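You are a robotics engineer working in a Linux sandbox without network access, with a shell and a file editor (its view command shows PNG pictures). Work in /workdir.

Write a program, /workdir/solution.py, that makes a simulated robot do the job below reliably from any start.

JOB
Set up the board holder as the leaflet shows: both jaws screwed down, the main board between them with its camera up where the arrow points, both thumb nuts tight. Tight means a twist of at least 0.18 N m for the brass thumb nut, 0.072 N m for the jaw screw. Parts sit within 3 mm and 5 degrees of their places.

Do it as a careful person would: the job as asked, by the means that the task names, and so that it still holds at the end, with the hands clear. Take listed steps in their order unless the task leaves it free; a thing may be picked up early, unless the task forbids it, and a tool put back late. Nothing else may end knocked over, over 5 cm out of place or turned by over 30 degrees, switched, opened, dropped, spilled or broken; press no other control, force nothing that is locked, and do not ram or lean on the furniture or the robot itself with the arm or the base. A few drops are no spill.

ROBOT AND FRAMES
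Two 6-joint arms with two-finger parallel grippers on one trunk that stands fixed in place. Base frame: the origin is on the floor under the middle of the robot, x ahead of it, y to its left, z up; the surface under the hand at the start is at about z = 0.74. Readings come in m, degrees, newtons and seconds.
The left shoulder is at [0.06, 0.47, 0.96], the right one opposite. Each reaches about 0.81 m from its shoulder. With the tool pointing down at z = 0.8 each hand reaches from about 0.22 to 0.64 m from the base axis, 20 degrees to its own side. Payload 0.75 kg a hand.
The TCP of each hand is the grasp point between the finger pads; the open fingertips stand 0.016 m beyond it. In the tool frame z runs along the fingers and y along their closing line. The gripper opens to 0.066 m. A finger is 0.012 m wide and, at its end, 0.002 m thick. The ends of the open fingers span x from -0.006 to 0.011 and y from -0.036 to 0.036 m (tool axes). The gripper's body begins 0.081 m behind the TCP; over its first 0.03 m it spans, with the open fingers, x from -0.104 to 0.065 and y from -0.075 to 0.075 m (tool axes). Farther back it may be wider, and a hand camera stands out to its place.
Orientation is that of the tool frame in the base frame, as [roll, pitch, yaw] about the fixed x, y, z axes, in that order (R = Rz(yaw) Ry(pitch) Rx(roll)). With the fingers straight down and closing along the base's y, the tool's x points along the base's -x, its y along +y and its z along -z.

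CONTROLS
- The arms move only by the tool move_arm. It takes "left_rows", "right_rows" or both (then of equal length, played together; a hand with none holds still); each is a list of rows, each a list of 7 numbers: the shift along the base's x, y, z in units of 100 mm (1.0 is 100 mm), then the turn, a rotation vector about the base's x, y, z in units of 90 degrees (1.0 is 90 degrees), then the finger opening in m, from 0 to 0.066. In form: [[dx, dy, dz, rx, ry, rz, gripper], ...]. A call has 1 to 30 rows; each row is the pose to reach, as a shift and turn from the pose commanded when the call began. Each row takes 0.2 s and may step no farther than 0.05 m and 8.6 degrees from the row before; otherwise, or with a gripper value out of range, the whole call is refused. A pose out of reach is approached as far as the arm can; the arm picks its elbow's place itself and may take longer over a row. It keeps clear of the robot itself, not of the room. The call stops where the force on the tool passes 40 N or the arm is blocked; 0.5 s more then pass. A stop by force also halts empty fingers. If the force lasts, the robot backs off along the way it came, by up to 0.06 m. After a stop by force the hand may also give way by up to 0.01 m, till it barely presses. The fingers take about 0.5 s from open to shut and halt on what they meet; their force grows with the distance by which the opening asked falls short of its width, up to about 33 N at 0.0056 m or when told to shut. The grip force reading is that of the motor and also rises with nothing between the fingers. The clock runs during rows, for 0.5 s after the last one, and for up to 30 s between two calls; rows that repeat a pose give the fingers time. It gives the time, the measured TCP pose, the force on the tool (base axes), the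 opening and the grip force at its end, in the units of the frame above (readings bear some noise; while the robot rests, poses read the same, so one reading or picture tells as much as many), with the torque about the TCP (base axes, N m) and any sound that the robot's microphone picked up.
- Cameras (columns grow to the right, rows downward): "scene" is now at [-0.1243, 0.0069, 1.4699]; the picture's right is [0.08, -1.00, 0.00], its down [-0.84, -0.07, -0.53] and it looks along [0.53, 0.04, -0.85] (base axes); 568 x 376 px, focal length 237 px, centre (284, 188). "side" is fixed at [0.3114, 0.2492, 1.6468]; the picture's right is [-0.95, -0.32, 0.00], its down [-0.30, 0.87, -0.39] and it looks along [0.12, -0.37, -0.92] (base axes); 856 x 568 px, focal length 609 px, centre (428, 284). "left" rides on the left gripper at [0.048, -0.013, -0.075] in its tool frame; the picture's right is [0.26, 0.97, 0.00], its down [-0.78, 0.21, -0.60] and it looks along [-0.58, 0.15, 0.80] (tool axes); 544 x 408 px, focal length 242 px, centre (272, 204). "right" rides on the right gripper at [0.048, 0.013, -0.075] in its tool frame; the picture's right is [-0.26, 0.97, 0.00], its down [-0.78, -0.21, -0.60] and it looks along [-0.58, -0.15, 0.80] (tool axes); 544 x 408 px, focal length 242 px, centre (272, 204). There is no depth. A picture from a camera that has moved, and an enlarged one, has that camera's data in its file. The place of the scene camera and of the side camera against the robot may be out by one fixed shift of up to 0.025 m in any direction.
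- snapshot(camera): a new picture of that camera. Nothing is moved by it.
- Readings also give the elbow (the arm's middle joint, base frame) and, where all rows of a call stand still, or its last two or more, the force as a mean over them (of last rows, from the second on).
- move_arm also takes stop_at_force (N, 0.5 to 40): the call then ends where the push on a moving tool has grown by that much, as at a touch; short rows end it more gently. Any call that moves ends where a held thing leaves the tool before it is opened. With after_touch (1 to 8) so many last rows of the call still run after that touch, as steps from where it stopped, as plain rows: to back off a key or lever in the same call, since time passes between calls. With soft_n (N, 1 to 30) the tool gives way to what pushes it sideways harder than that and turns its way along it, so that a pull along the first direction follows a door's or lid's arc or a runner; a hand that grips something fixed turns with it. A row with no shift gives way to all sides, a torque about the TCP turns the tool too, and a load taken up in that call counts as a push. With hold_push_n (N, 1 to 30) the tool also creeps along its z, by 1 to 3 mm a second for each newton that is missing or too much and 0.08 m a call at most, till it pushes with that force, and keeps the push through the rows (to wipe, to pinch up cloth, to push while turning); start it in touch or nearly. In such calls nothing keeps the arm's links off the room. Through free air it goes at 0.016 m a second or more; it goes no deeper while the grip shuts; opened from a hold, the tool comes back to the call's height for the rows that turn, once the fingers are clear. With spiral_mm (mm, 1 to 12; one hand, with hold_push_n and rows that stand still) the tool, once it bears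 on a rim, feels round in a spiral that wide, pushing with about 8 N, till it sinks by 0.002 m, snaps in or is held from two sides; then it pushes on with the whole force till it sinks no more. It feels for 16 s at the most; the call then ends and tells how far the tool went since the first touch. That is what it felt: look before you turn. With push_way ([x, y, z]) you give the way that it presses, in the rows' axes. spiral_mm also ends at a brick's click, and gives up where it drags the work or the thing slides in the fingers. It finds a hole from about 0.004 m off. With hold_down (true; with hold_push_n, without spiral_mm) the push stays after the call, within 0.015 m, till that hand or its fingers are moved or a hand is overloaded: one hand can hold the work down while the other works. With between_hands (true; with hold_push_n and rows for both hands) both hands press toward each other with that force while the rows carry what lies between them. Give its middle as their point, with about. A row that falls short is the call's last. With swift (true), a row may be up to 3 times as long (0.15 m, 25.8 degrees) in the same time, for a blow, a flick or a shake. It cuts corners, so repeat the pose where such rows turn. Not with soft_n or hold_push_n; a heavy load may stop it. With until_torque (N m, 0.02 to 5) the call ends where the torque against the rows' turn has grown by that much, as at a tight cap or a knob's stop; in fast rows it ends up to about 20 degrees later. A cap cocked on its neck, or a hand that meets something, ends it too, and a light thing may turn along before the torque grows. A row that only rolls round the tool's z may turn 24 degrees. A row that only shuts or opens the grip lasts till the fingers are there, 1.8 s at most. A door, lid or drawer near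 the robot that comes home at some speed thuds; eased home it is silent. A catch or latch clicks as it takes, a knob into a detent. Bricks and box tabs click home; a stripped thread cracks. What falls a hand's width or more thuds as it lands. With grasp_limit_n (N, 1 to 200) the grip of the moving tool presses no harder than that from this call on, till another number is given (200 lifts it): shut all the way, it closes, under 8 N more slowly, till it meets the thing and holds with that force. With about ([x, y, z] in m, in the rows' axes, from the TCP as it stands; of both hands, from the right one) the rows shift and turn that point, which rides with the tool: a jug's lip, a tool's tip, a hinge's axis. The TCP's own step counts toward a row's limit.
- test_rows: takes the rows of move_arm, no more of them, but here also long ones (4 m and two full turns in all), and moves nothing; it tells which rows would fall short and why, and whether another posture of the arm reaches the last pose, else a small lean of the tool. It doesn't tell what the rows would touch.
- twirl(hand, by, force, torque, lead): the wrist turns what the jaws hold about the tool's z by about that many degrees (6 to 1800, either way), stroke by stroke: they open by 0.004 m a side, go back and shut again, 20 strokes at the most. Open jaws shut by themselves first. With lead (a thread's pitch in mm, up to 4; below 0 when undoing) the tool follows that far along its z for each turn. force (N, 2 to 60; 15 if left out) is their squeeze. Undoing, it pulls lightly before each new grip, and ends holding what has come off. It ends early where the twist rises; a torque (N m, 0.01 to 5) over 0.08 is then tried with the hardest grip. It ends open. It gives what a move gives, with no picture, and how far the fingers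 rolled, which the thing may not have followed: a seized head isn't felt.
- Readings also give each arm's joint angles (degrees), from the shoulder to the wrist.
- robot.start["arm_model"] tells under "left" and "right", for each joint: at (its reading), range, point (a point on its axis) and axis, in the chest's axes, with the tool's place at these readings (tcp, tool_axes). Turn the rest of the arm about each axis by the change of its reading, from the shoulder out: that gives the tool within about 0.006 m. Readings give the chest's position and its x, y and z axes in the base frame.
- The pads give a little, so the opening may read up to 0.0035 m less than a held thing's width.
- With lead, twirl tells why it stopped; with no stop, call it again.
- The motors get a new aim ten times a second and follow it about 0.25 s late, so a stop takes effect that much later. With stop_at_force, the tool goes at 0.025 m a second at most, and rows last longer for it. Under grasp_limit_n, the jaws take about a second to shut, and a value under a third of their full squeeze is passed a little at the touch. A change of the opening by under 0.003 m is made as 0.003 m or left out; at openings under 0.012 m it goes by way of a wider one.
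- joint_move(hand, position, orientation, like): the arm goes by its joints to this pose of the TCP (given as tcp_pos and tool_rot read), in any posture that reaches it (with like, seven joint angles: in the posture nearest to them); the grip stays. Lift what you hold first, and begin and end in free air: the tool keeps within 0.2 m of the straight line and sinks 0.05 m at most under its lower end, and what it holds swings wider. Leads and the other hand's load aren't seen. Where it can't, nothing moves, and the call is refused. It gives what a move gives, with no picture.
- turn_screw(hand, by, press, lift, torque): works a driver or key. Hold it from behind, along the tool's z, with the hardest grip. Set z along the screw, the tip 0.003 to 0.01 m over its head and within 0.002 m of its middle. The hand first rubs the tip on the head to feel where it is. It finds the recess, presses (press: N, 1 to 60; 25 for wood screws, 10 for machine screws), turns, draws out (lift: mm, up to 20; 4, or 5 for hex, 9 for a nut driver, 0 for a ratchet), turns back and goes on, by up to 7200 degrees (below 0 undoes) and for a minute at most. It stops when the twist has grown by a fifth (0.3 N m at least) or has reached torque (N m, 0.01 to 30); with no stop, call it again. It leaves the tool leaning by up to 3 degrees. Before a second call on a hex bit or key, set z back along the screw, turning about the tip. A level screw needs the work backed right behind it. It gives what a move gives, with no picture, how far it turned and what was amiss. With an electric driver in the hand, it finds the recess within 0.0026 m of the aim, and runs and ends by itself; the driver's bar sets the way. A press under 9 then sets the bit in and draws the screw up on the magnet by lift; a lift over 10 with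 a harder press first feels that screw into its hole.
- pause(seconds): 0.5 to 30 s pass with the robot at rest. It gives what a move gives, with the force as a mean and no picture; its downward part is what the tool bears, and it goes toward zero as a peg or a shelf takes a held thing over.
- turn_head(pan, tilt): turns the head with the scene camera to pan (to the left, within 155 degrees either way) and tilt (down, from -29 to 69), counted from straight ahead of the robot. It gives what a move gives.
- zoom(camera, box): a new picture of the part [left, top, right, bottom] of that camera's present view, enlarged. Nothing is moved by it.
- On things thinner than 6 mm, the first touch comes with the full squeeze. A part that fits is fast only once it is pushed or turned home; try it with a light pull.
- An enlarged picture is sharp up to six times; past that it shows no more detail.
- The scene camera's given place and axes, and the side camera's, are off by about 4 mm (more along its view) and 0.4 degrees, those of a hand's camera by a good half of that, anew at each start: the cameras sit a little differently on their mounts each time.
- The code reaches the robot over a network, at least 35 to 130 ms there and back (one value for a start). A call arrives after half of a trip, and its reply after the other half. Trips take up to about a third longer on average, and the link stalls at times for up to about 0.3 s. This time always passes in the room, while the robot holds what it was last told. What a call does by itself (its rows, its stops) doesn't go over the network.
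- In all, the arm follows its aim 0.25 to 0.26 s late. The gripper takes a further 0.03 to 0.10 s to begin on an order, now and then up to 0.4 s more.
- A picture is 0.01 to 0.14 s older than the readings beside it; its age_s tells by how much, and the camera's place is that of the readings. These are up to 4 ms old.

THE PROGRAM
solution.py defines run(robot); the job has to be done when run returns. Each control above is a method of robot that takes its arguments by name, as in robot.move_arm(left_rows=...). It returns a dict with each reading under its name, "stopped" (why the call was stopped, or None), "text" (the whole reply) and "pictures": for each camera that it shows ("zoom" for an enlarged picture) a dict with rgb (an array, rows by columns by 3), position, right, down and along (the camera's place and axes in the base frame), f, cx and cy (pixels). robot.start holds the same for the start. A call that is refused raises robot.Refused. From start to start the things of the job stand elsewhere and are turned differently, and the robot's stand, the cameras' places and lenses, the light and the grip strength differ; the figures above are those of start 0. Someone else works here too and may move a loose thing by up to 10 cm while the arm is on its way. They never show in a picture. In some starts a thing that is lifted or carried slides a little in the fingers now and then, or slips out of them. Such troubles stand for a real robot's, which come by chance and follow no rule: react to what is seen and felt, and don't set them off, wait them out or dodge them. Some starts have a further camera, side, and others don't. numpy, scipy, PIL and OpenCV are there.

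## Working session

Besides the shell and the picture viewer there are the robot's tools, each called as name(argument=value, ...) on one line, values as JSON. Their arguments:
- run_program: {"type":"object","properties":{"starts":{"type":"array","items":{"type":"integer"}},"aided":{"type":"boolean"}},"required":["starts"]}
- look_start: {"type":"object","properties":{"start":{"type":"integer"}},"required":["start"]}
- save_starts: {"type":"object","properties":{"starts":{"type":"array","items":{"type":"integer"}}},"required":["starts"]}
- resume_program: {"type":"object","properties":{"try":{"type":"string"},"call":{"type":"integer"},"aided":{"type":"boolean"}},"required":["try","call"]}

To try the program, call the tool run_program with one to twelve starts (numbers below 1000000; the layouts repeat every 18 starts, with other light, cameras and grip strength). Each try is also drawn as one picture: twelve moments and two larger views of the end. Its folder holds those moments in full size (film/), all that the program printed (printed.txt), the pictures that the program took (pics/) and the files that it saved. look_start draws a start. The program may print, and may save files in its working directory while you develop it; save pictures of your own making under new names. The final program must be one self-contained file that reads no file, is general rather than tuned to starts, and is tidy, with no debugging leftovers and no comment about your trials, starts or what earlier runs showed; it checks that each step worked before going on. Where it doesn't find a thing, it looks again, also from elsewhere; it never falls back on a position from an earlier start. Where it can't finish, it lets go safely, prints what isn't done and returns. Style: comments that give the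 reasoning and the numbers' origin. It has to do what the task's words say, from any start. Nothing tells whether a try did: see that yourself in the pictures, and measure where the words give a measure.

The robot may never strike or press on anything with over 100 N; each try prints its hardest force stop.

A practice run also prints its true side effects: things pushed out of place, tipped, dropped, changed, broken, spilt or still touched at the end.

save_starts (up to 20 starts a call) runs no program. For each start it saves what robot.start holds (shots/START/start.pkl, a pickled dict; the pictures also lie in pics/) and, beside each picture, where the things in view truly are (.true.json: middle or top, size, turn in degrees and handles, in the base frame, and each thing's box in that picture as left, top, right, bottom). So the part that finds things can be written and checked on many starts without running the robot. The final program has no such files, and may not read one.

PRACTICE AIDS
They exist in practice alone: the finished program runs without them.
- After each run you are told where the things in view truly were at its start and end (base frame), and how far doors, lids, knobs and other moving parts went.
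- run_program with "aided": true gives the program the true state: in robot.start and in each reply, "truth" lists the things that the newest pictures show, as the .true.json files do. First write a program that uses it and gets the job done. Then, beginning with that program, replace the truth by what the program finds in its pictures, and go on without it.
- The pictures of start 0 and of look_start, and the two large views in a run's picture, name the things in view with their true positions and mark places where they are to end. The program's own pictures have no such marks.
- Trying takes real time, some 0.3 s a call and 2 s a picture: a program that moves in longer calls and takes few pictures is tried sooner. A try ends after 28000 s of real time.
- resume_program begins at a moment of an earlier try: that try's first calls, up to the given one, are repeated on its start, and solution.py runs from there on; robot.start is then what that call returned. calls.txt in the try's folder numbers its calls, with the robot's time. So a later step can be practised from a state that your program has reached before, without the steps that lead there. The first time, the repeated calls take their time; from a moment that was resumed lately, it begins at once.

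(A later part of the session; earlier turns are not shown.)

View /tmp/a.png

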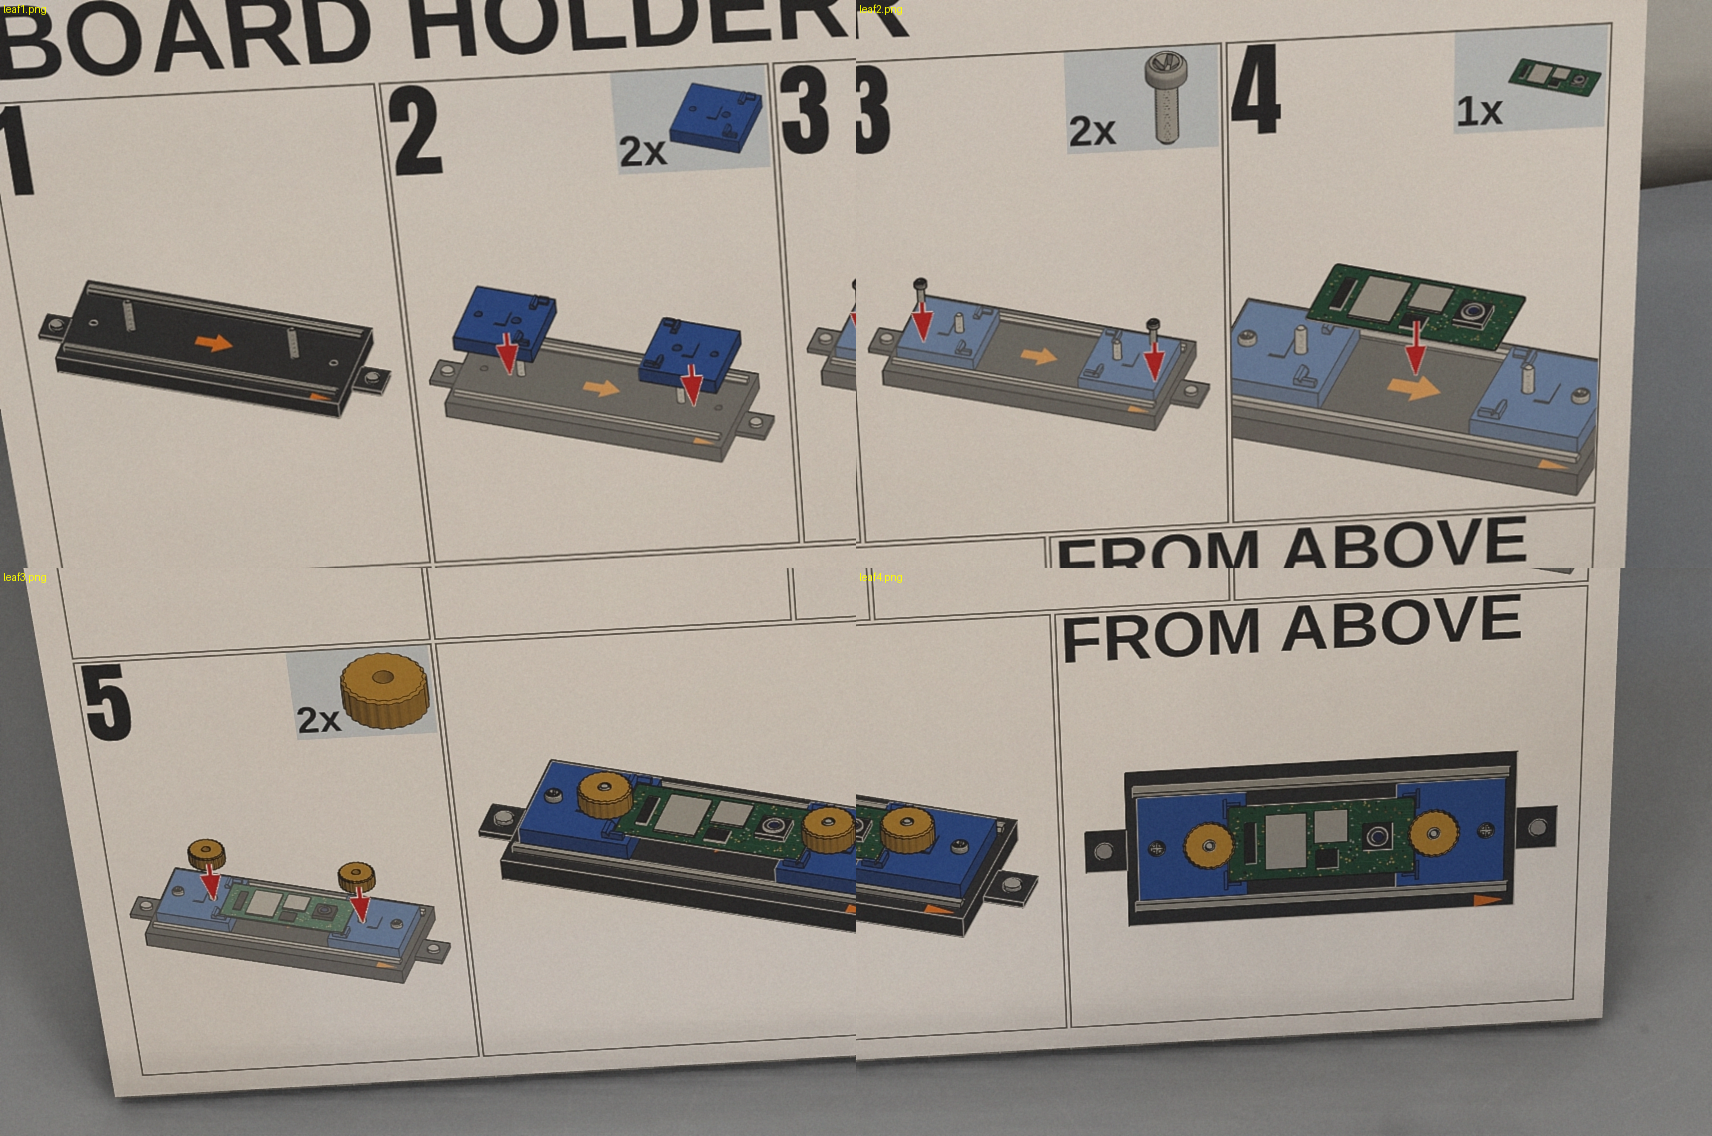

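View /tmp/b.png

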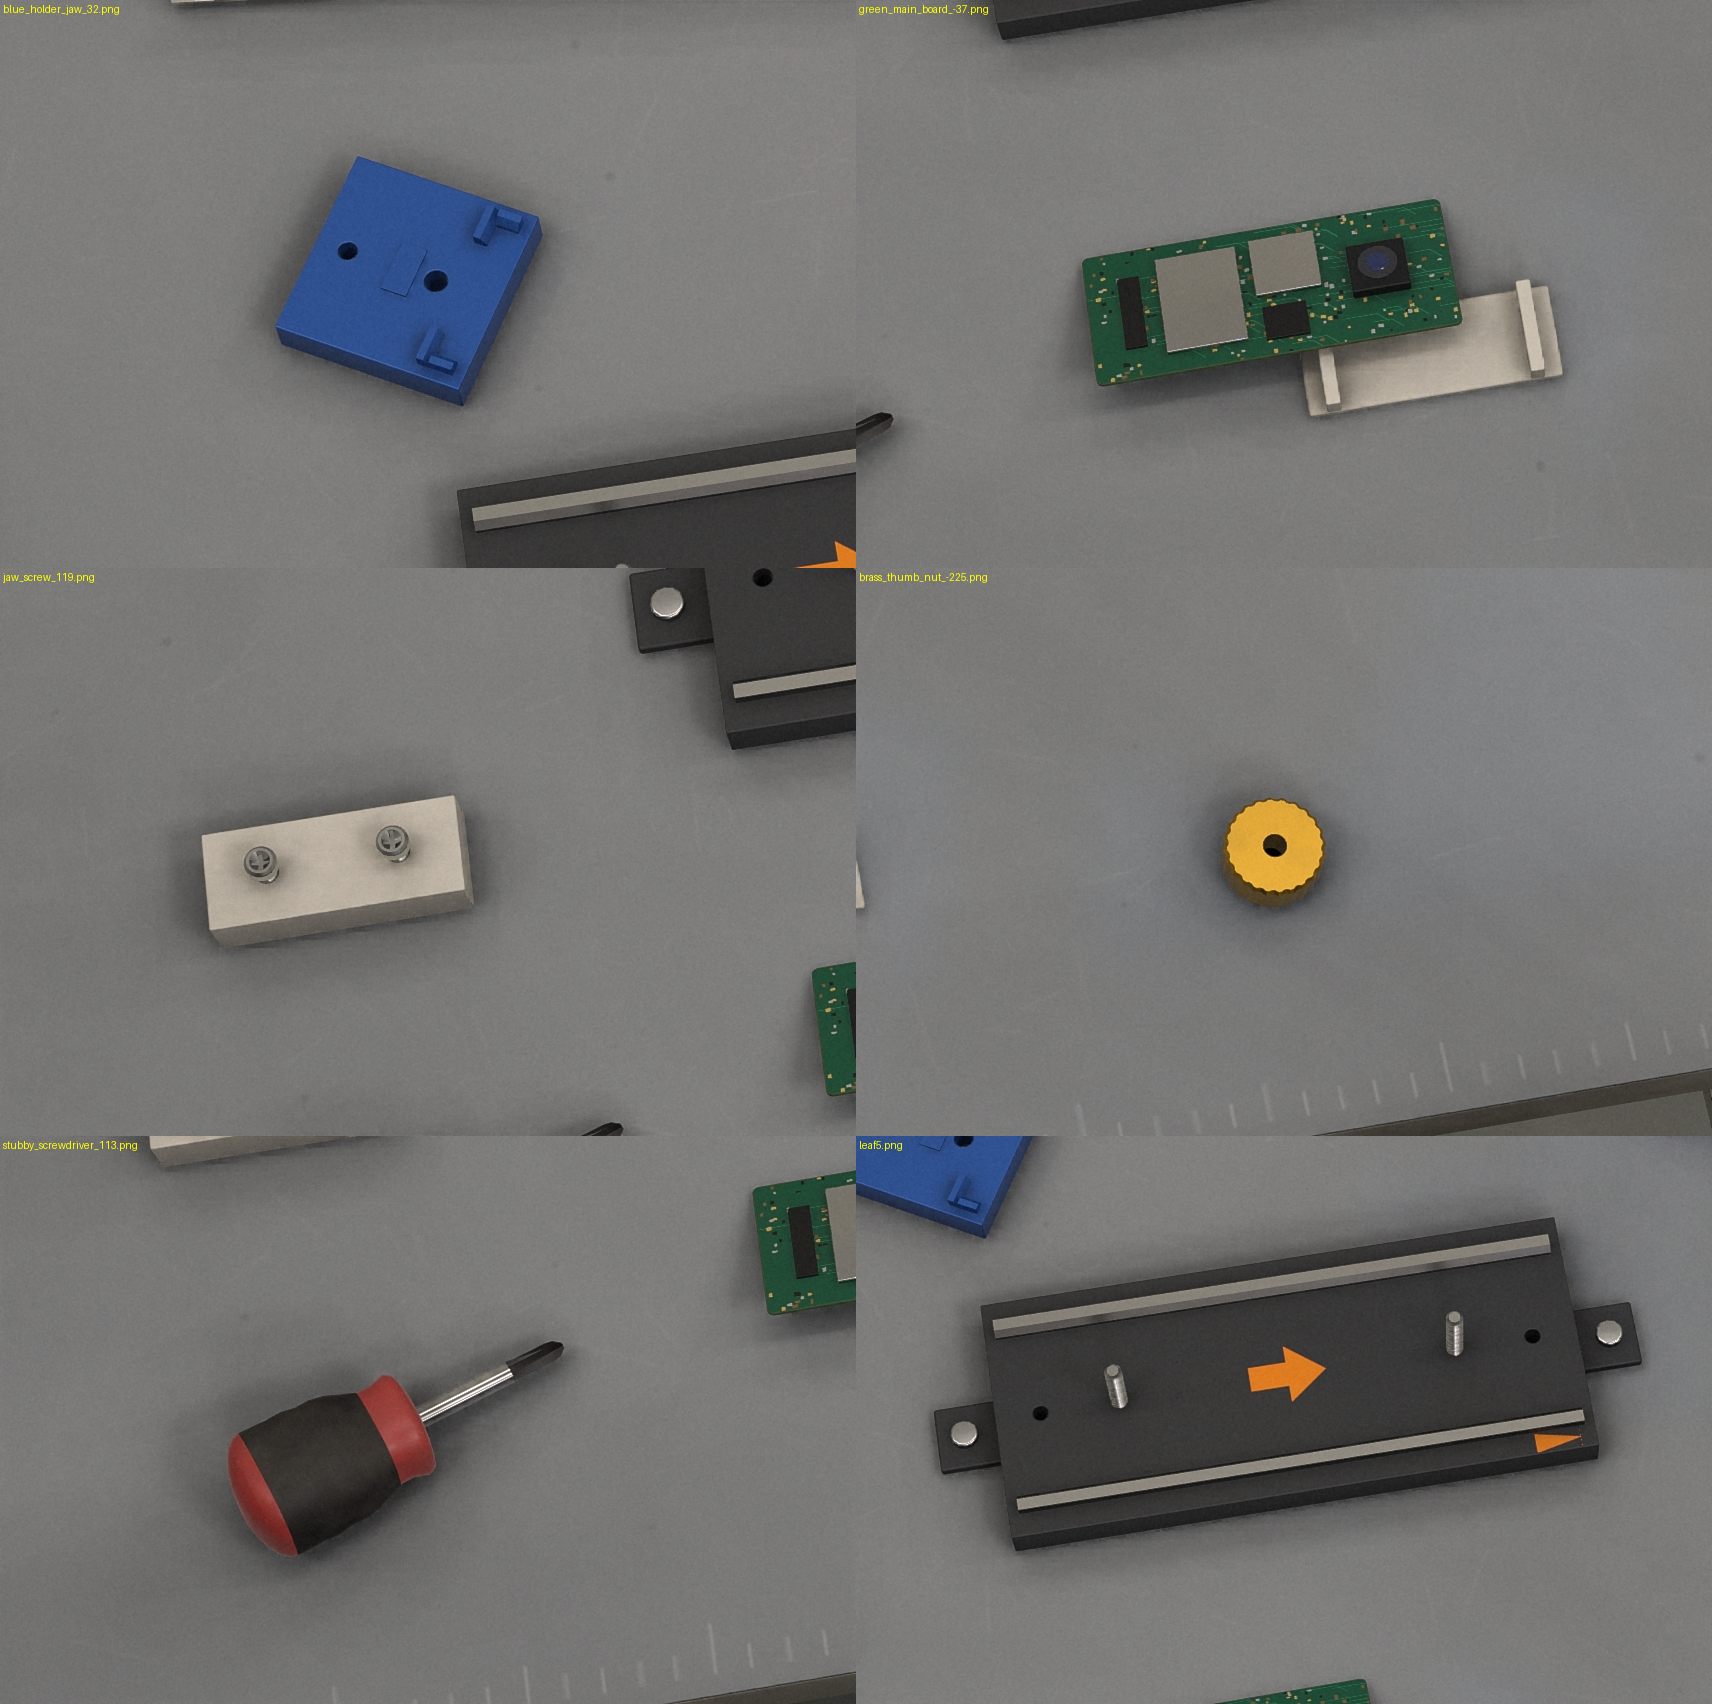

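```bash
cd /workdir; cat > /tmp/b.py <<'E'
import pickle,json,glob,numpy as np,cv2
from PIL import Image
def proj(p,X):
    d=np.array(X)-p['position']; z=d@p['along']
    return np.stack([p['cx']+p['f']*(d@p['right'])/z,p['cy']+p['f']*(d@p['down'])/z],-1)
tiles=[]
for s in range(18):
    d=pickle.load(open(f'shots/{s}/start.pkl','rb'))
    p=d['pictures']['side']
    T=json.load(open(f'shots/{s}/pics/000_side.true.json'))['things']
    res=[]
    for t in T:
        if t['name'] in('brass thumb nut','jaw screw','blue holder jaw'):
            b=t['box'];u=np.array([(b[0]+b[2])/2,(b[1]+b[3])/2])
            ray=p['along']+p['right']*(u[0]-p['cx'])/p['f']+p['down']*(u[1]-p['cy'])/p['f']
            X=p['position']+ray*(t['centre'][2]-p['position'][2])/ray[2]
            res.append(np.array(t['centre'])-X)
    sh=np.median(res,0)
    xs=np.arange(0.75,0.15,-0.001);ys=np.arange(0.4,-0.45,-0.001)
    X,Y=np.meshgrid(xs,ys,indexing='ij')
    P=np.stack([X,Y,X*0+0.752],-1)-sh
    uv=proj(p,P).astype(np.float32)
    im=cv2.remap(p['rgb'],uv[...,0]-.5,uv[...,1]-.5,cv2.INTER_LINEAR)
    hsv=cv2.cvtColor(im,cv2.COLOR_RGB2HSV)
    m=((hsv[...,0]>8)&(hsv[...,0]<18)&(hsv[...,1]>140)&(hsv[...,2]>120)).astype(np.uint8)
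    n,l,st,c=cv2.connectedComponentsWithStats(m)
    out=[(round(0.75-c[i][1]/1000,3),round(0.4-c[i][0]/1000,3),st[i,4]) for i in range(1,n) if st[i,4]>150]
    print(s,sh.round(4),[tuple(map(float,o)) for o in out])
    for (x,y) in[(0.06,0.47),(0.06,-0.47)]:
        cv2.circle(im,(int((0.4-y)*1000),int((0.75-x)*1000)),606,(255,0,0),1)
    cv2.putText(im,str(s),(10,30),0,1,(255,255,0),2)
    tiles.append(cv2.resize(im,None,fx=.6,fy=.6,interpolation=cv2.INTER_AREA))
Image.fromarray(np.vstack([np.hstack(tiles[i*4:i*4+4]+[tiles[0]*0]*(4-len(tiles[i*4:i*4+4]))) for i in range(5)])).save('/tmp/a.png')
E
python3 /tmp/b.py
```

```text
0 [-0.0008  0.0089  0.    ] [(0.486, -0.028, 286.0)]
1 [-0.0025  0.0068  0.    ] [(0.387, -0.078, 209.0)]
2 [-0.0142 -0.001   0.    ] []Traceback (most recent call last):
  File "/tmp/b.py", line 14, in <module>
    b=t['box'];u=np.array([(b[0]+b[2])/2,(b[1]+b[3])/2])
      ~^^^^^^^
KeyError: 'box'
```

View /tmp/a.png

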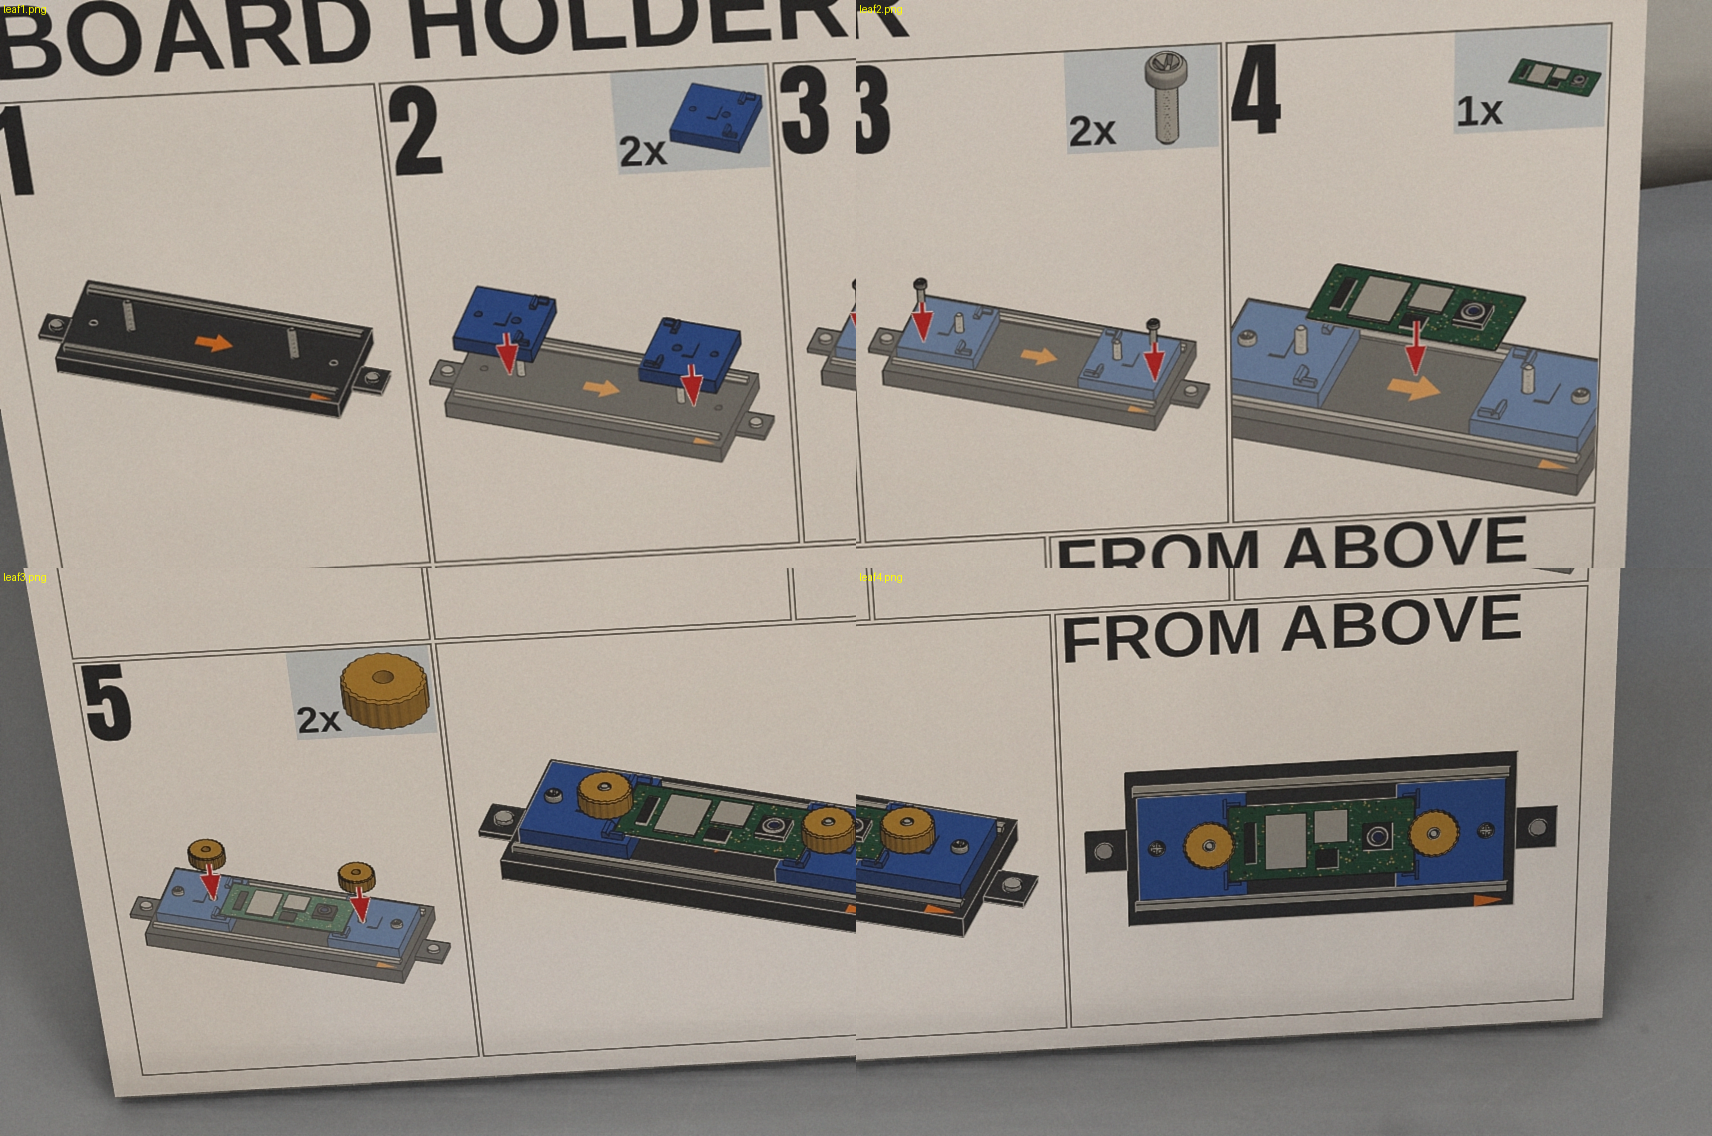

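```bash
cd /workdir; sed -i "s/if t\['name'\] in('brass/if 'box' in t and t['name'] in('brass/; s/(hsv\[...,0\]<18)&(hsv\[...,1\]>140)/(hsv[...,0]<19)\&(hsv[...,1]>120)/" /tmp/b.py; python3 /tmp/b.py
```

```text
0 [-0.0008  0.0089  0.    ] [(0.486, -0.028, 304.0)]
1 [-0.0025  0.0068  0.    ] [(0.387, -0.078, 310.0)]
2 [-0.0142 -0.001   0.    ] [(0.387, -0.077, 312.0)]
3 [-0.0063  0.0049  0.    ] [(0.536, 0.026, 315.0)]
4 [0.0067 0.0008 0.    ] [(0.537, -0.126, 378.0), (0.431, -0.319, 606.0)]
5 [-0.0077 -0.0017  0.    ] [(0.535, 0.027, 323.0)]
6 [-0.0106  0.0042  0.    ] [(0.435, 0.021, 349.0)]
7 [-0.0071  0.004   0.    ] [(0.535, -0.078, 307.0)]
8 [-0.0149 -0.0092  0.    ] [(0.437, -0.078, 329.0)]
9 [-0.0019 -0.002   0.    ] [(0.388, -0.076, 395.0)]
10 [0.0136 0.0077 0.    ] [(0.437, -0.029, 272.0)]
11 [-0.005   0.0065  0.    ] [(0.586, -0.077, 343.0)]
12 [-0.0025 -0.0047  0.    ] [(0.486, -0.077, 365.0)]
13 [ 0.0126 -0.0053  0.    ] [(0.536, -0.028, 315.0)]
14 [-0.0125  0.0021  0.    ] [(0.535, -0.079, 330.0)]
15 [-0.0166  0.0051  0.    ] [(0.586, -0.078, 326.0)]
16 [ 0.001  -0.0055  0.    ] []
17 [ 0.0027 -0.0104  0.    ] [(0.537, 0.025, 334.0)]
```

View /tmp/a.png

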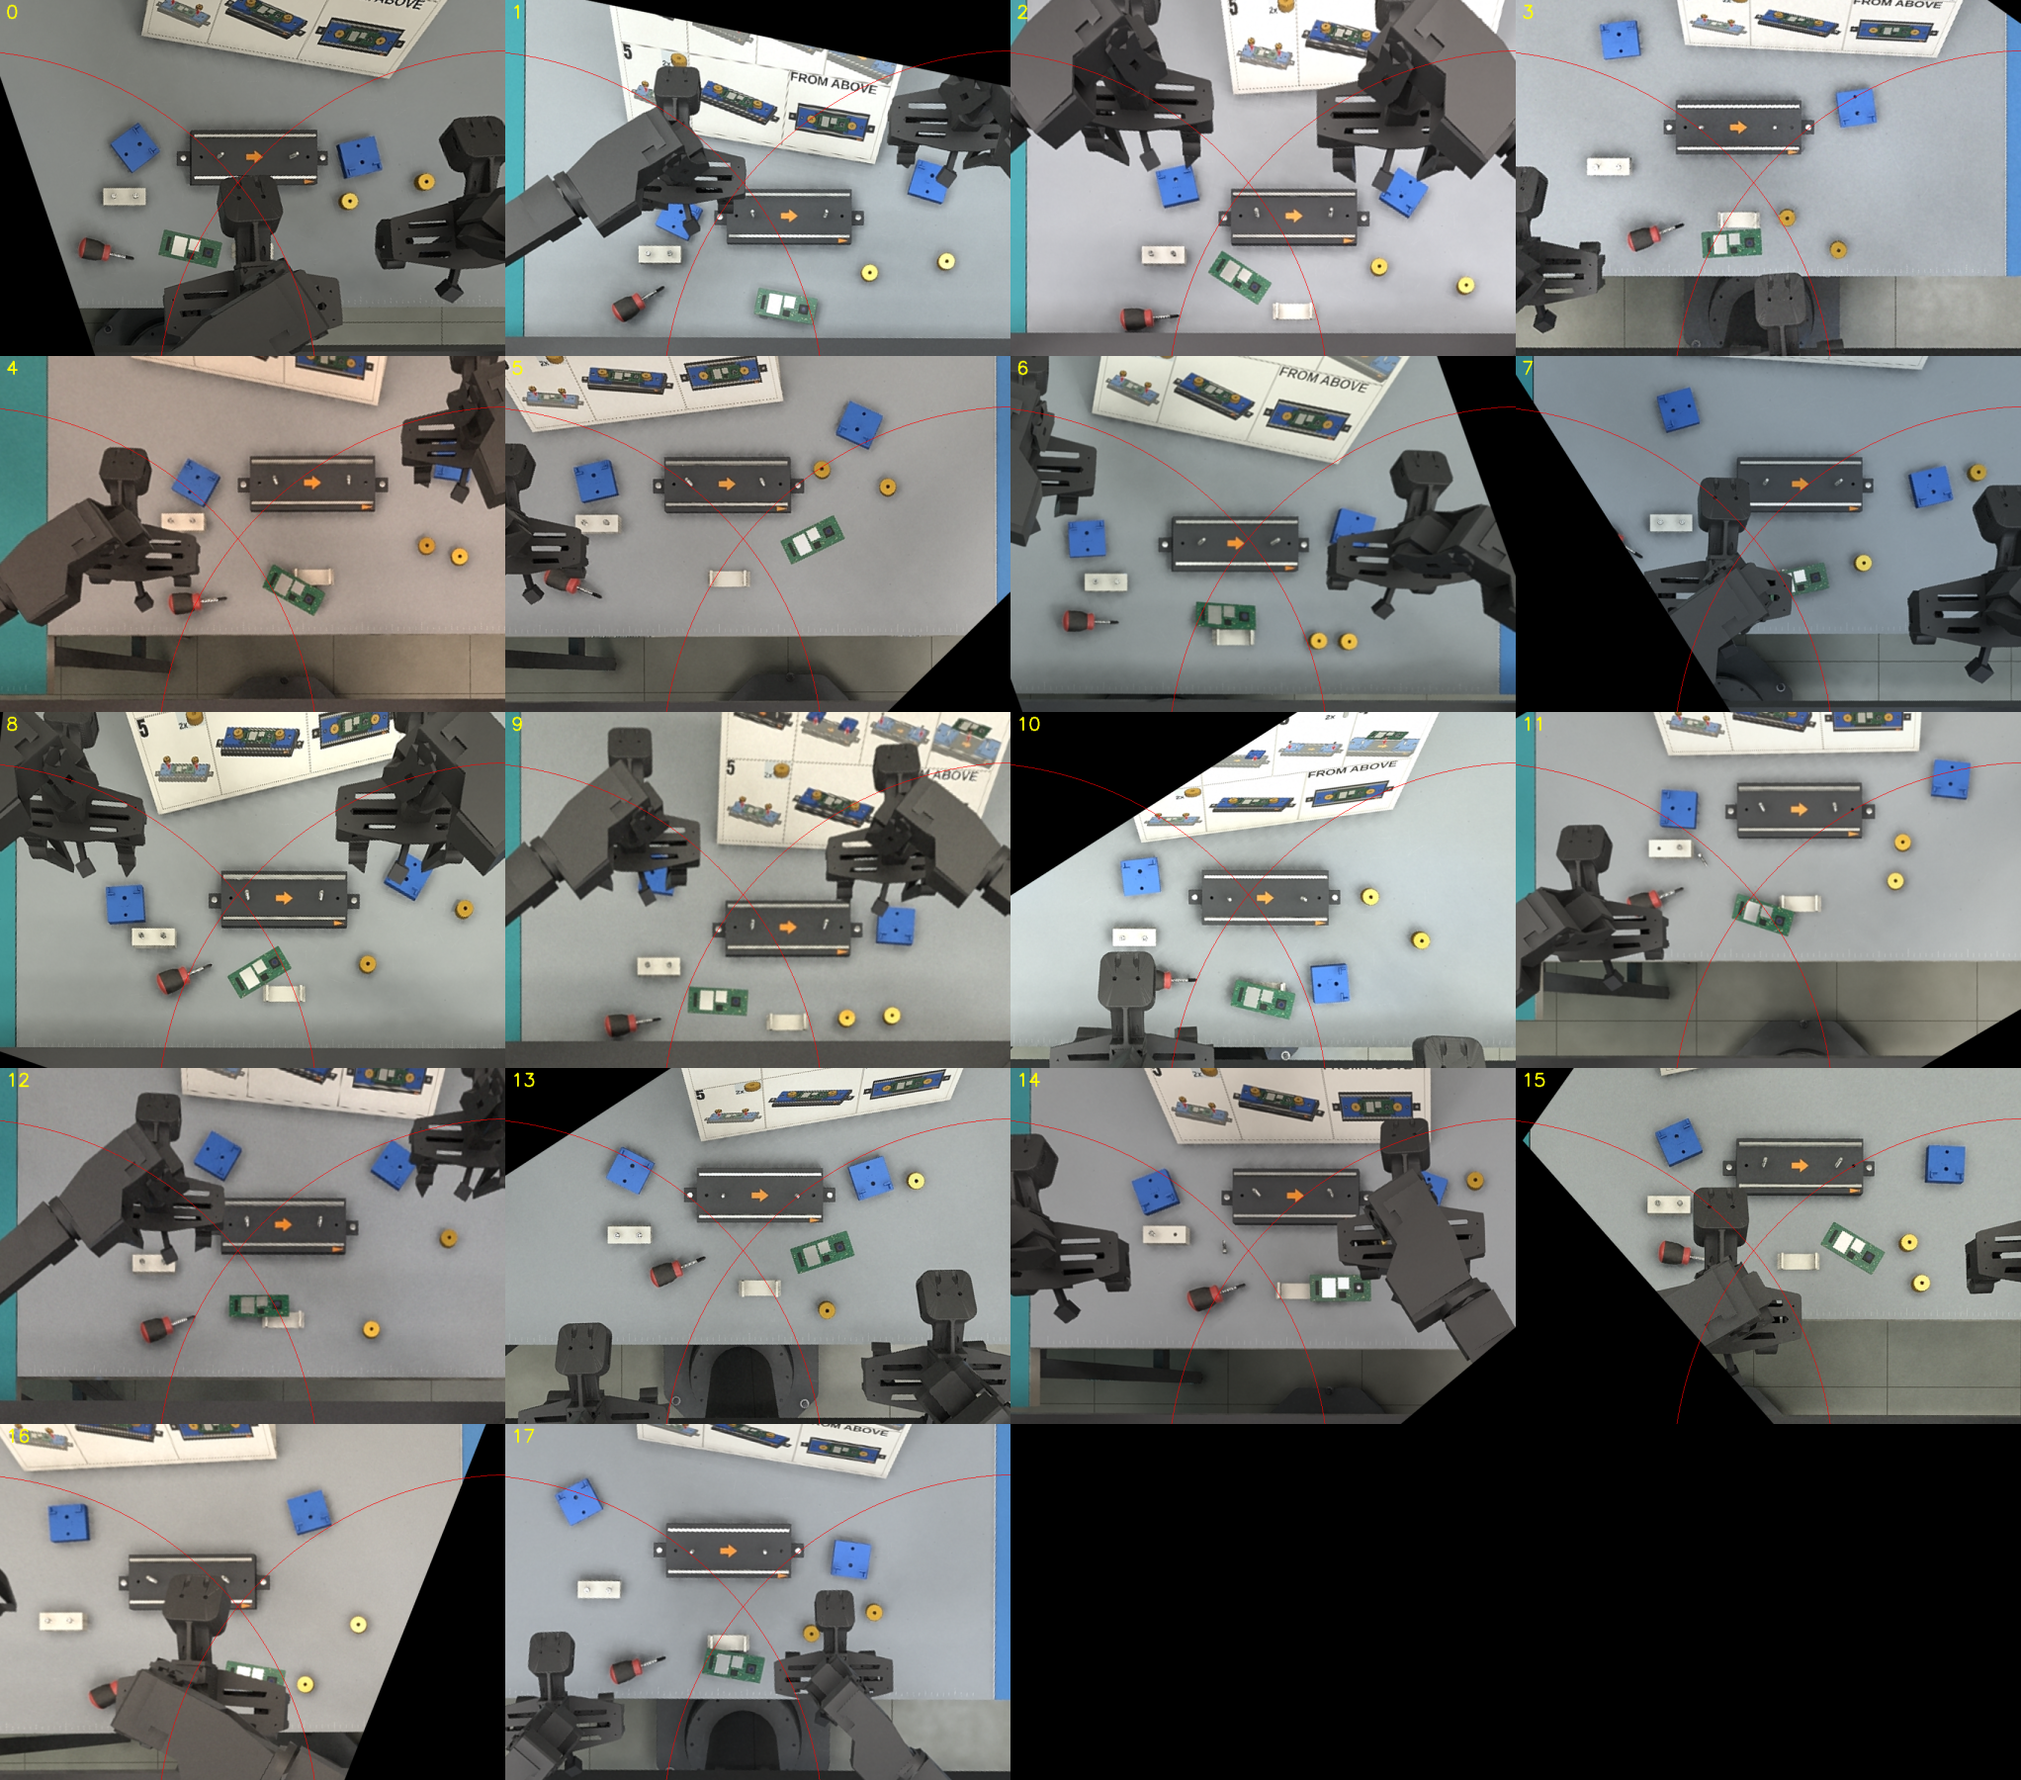

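```bash
cd /workdir; cat > xl.py <<'E'
"""exploration helpers"""
import numpy as np, pickle, time
from scipy.spatial.transform import Rotation as Rot
np.set_printoptions(precision=4,suppress=True,linewidth=200)
def rv(v): return Rot.from_rotvec(v).as_matrix()
def lg(R): return Rot.from_matrix(R).as_rotvec()
def T_(R,p):
    T=np.eye(4);T[:3,:3]=R;T[:3,3]=p;return T
DOWN=np.diag([-1.,1,-1])
def Rz(a): return rv([0,0,np.radians(a)])
def Ry(a): return rv([0,np.radians(a),0])
def Rx(a): return rv([np.radians(a),0,0])
def pose(r,h): return T_(Rot.from_euler('xyz',r[h+'_tool_rot'],degrees=True).as_matrix(),r[h+'_tcp_pos'])
J6=[0,1,3,4,5,6]
class Kin:
    def __init__(s,start,h):
        m=start['arm_model'][h]
        s.at=np.radians(np.array(m['at'])[J6]); s.pt=np.array(m['point'])[J6]+np.array(start['chest position'])
        s.ax=np.array(m['axis'])[J6]; s.ax/=np.linalg.norm(s.ax,axis=1)[:,None]
        s.T0=T_(Rot.from_matrix(np.array(m['tool_axes']).T).as_matrix(),np.array(m['tcp'])+np.array(start['chest position']))
    def fk(s,q,jac=False):
        T=np.eye(4);A=[];P=[]
        for i in range(6):
            A.append(T[:3,:3]@s.ax[i]);P.append(T[:3,:3]@s.pt[i]+T[:3,3])
            R=rv(s.ax[i]*(q[i]-s.at[i]));T=T@T_(R,s.pt[i]-R@s.pt[i])
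        T=T@s.T0
        if not jac: return T
        A=np.array(A);P=np.array(P)
        return T,np.hstack([np.cross(A,T[:3,3]-P),A]).T
    def ik(s,T,q):
        q=np.array(q,float)
        for i in range(40):
            F,J=s.fk(q,True)
            e=np.r_[T[:3,3]-F[:3,3],lg(T[:3,:3]@F[:3,:3].T)]
            d=np.linalg.solve(J.T@J+1e-6*np.eye(6),J.T@e)
            q+=d*min(1,0.3/(abs(d).max()+1e-12))
            if abs(d).max()<1e-7:break
        return q
class X:
    def __init__(s,robot):
        s.robot=robot;s.r=robot.start;s.log=[]
        s.cmd={h:pose(s.r,h) for h in('left','right')}
        s.grip={h:0.066 for h in s.cmd}
        s.kin={h:Kin(robot.start,h) for h in s.cmd} if 'arm_model' in robot.start else None
        s.pics=[]
    def q(s,h): return np.radians(np.array(s.r[h+'_joint angles'])[J6])
    def pose(s,h): return pose(s.r,h)
    def rows(s,h,Ts,gs=None,**kw):
        C=s.cmd[h]
        gs=gs if gs is not None else [s.grip[h]]*len(Ts)
        rows=[[*((T[:3,3]-C[:3,3])*10),*(lg(T[:3,:3]@C[:3,:3].T)/(np.pi/2)),g] for T,g in zip(Ts,gs)]
        s.r=s.robot.move_arm(**{h+'_rows':[[float(x) for x in r] for r in rows]},**kw)
        s.cmd[h]=Ts[-1].copy();s.grip[h]=gs[-1]
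        if s.r['stopped']: print('STOPPED',s.r['stopped']); s.cmd[h]=s.pose(h)
        s.log.append((h,Ts[-1].copy(),{k:v for k,v in s.r.items() if k not in('pictures','truth')}))
        return s.r
    def go(s,h,T,g=None,step=0.03,deg=7,hold=0,**kw):
        C=s.cmd[h];d=T[:3,3]-C[:3,3];w=lg(T[:3,:3]@C[:3,:3].T)
        n=max(1,int(np.ceil(max(np.linalg.norm(d)/step,np.degrees(np.linalg.norm(w))/deg))))
        Ts=[T_(rv(w*i/n)@C[:3,:3],C[:3,3]+d*i/n) for i in range(1,n+1)]+[T]*hold
        g=s.grip[h] if g is None else g
        for i in range(0,len(Ts),30):
            s.rows(h,Ts[i:i+30],[g]*len(Ts[i:i+30]),**kw)
            if s.r['stopped']:break
        return s.r
    def err(s,h):
        P=s.pose(h);C=s.cmd[h]
        return np.r_[(P[:3,3]-C[:3,3])*1000,np.degrees(lg(P[:3,:3]@C[:3,:3].T))].round(1)
    def qerr(s,h):
        k=s.kin[h];q=s.q(h)
        return np.degrees(k.ik(s.pose(h),q)-k.ik(s.cmd[h],q)).round(2)
    def snap(s,cam,box=None,tag=''):
        r=s.robot.zoom(camera=cam,box=box) if box else s.robot.snapshot(camera=cam)
        p=r['pictures']['zoom' if box else cam]
        s.pics.append(dict(p,cam=cam,tag=tag,r={k:v for k,v in s.r.items() if k not in('pictures',)}))
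        return p
    def save(s):
        pickle.dump(dict(log=s.log,pics=s.pics,start=s.robot.start),open('x.pkl','wb'))
E
cat > solution.py <<'E'
import sys; sys.path.insert(0,'/workdir')
from xl import *
def run(robot):
    x=X(robot);h='left'
    x.go('right',T_(DOWN,[0.33,-0.45,1.0]))
    T0=T_(DOWN,[0.42,0.08,0.82])
    x.go(h,T0)
    def rep(t): print(t,x.r['clock'],x.err(h),x.qerr(h),x.r[h+'_ft_force'],x.r[h+'_wrist_torque'])
    rep('arrive')
    x.r=robot.pause(seconds=1);rep('pause')
    x.r=robot.pause(seconds=3);rep('pause')
    x.snap(h)
    for ax in range(3):
        for d in [1,2,3,4,6,8,7,6,5,4,3,2,1,0]:
            T=T0.copy();T[ax,3]+=d/1000
            x.go(h,T);rep(f'ax{ax} {d}')
    for ax in range(3):
        for d in [.5,1,2,3,2.5,2,1,0]:
            T=T0.copy();T[:3,:3]=rv(np.eye(3)[ax]*np.radians(d))@DOWN
            x.go(h,T);rep(f'rot{ax} {d}')
    x.snap(h)
    x.go(h,T0,g=0.03,hold=3);x.snap(h);print(x.r[h+'_gripper_width'])
    x.go(h,T0,g=0.0,hold=3);x.snap(h);print(x.r['text'])
    x.save()
E
```

```text
(no output)
```

run_program(starts=[6])

```text
start 6: the program ran to its end; ended at 67 s after 76 calls; force stops 0; side effects: none; picture: runs/003_start6/film.png
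truly, at the start (base frame, m): blue holder jaw middle [0.443, 0.269, 0.748], turned -177.0 degrees; blue holder jaw middle [0.459, -0.175, 0.748], turned -16.0 degrees; green main board middle [0.316, 0.036, 0.748], turned -94.0 degrees; jaw screw middle [0.37, 0.255, 0.755], turned -90.0 degrees; jaw screw middle [0.37, 0.219, 0.755], turned -90.0 degrees; brass thumb nut middle [0.274, -0.116, 0.746], turned -11.0 degrees; brass thumb nut middle [0.273, -0.166, 0.746], turned -116.0 degrees; stubby screwdriver middle [0.305, 0.262, 0.756], turned -90.0 degrees; leaflet middle [0.706, 0.036, 0.873], turned -102.0 degrees
truly, at the end (base frame, m): blue holder jaw middle [0.443, 0.269, 0.748], turned -177.0 degrees; blue holder jaw middle [0.459, -0.175, 0.748], turned -16.0 degrees; green main board middle [0.316, 0.036, 0.748], turned -94.0 degrees; jaw screw middle [0.37, 0.255, 0.755], turned -90.0 degrees; jaw screw middle [0.37, 0.219, 0.755], turned -90.0 degrees; brass thumb nut middle [0.274, -0.116, 0.746], turned -11.0 degrees; brass thumb nut middle [0.273, -0.166, 0.746], turned -116.0 degrees; stubby screwdriver middle [0.305, 0.262, 0.756], turned -90.0 degrees; leaflet middle [0.706, 0.036, 0.873], turned -102.0 degrees; yellow screwdriver middle [0.318, -0.685, 0.81], turned 137.0 degrees
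-0.01]
rot1 3 54.0 [-4.1  4.4 -4.5  0.7 -0.2 -0.1] [ 0.23 -0.63  2.13 -0.64 -1.14  0.29] [-7.7, 8.2, -0.4] [-0.15, -0.21, -0.03]
rot1 2.5 54.8 [-3.5  3.6 -3.3  0.6  0.2 -0.1] [ 0.11 -0.36  1.38 -0.28 -0.45  0.07] [-8.0, 7.8, 0.7] [-0.09, -0.06, 0.03]
rot1 2 55.5 [-1.8  3.2 -3.3  0.5  0.2 -0.1] [-0.02 -0.11  0.89 -0.21 -0.28 -0.07] [4.6, -3.6, 0.0] [0.1, 0.23, 0.03]
rot1 1 56.3 [-1.6  4.7 -8.6  0.9  0.5 -0. ] [-0.13  0.52  0.78 -0.27 -0.31 -0.05] [7.0, -6.8, -1.9] [0.04, 0.12, 0.02]
rot1 0 57.1 [ -3.    5.5 -14.4   1.2   0.7   0.1] [-0.05  0.99  1.1  -0.32 -0.73  0.17] [12.0, -12.9, -4.4] [0.1, 0.24, 0.05]
rot2 0.5 57.9 [ -3.7   6.5 -14.1   1.4   0.8   0.1] [-0.05  0.87  1.26 -0.38 -0.56  0.19] [4.1, -2.8, -5.6] [-0.21, -0.13, 0.02]
rot2 1 58.7 [ -4.3   5.7 -14.    1.6   0.6   0.2] [ 0.15  0.92  1.16 -0.66 -0.48  0.61] [6.9, -7.6, -5.2] [-0.1, -0.01, 0.04]
rot2 2 59.5 [ -4.8   5.2 -13.8   1.5   0.7  -0.1] [ 0.2   0.86  1.24 -0.56 -0.56  0.31] [8.6, -8.5, -4.8] [0.16, 0.05, -0.07]
rot2 3 60.2 [ -4.9   5.3 -12.4   1.7   0.8  -0.2] [ 0.21  0.86  0.94 -0.59 -0.04  0.23] [-2.5, 2.4, -4.4] [-0.23, -0.11, 0.02]
rot2 2.5 61.1 [ -3.5   4.  -12.4   1.3   0.5   0.2] [ 0.18  0.89  0.87 -0.57 -0.51  0.6 ] [6.9, -7.7, -4.7] [-0.04, 0.04, 0.05]
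rot2 2 61.9 [ -3.6   4.2 -12.2   1.3   0.4   0.1] [ 0.18  0.83  0.96 -0.58 -0.53  0.51] [-1.7, 0.7, -4.0] [-0.26, -0.13, 0.03]
rot2 1 62.7 [ -3.6   4.2 -11.9   1.3   0.4   0.2] [ 0.19  0.79  0.96 -0.6  -0.51  0.62] [-0.5, -0.1, -3.9] [-0.25, -0.11, 0.03]
rot2 0 63.5 [ -3.7   4.3 -12.    1.3   0.5   0.2] [ 0.17  0.81  0.94 -0.55 -0.45  0.58] [4.6, -4.0, -4.4] [-0.1, 0.0, 0.02]
0.03
clock: 66.8
left_tcp_pos: [0.4164, 0.0844, 0.809]
left_tool_rot: [178.7, -0.4, -179.8]
left_ft_force: [8.1, -8.8, -4.0]
left_mean force: [8.03, -8.73, -3.82]
left_wrist_torque: [-0.05, 0.08, 0.0]
left_gripper_width: 0.0
left_grasp_force: 26.3
left_joint angles: [47.5, 45.2, 0.0, 68.5, -0.6, 67.5, 47.9]
left_elbow: [0.2321, 0.2821, 1.1288]
right_tcp_pos: [0.3286, -0.4474, 1.007]
right_tool_rot: [179.2, 0.0, 179.9]
right_ft_force: [1.7, 0.1, 0.2]
right_mean force: [0.66, 0.0, -0.28]
right_wrist_torque: [-0.06, 0.0, 0.01]
right_gripper_width: 0.066
right_grasp_force: 0.0
right_joint angles: [4.2, -15.9, 0.0, 117.0, 0.8, 78.8, 4.0]
right_elbow: [0.0351, -0.4719, 1.265]
left joints allow a turn about the tool's z of: [220.0, -120.0]
chest position: [-0.0, 0.0, 0.9601]
chest axes: [[1.0, 0.0, 0.0], [0.0, 1.0, 0.0], [0.0, 0.0, 1.0]]
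head pan, tilt: [-0.1, 51.8]
```

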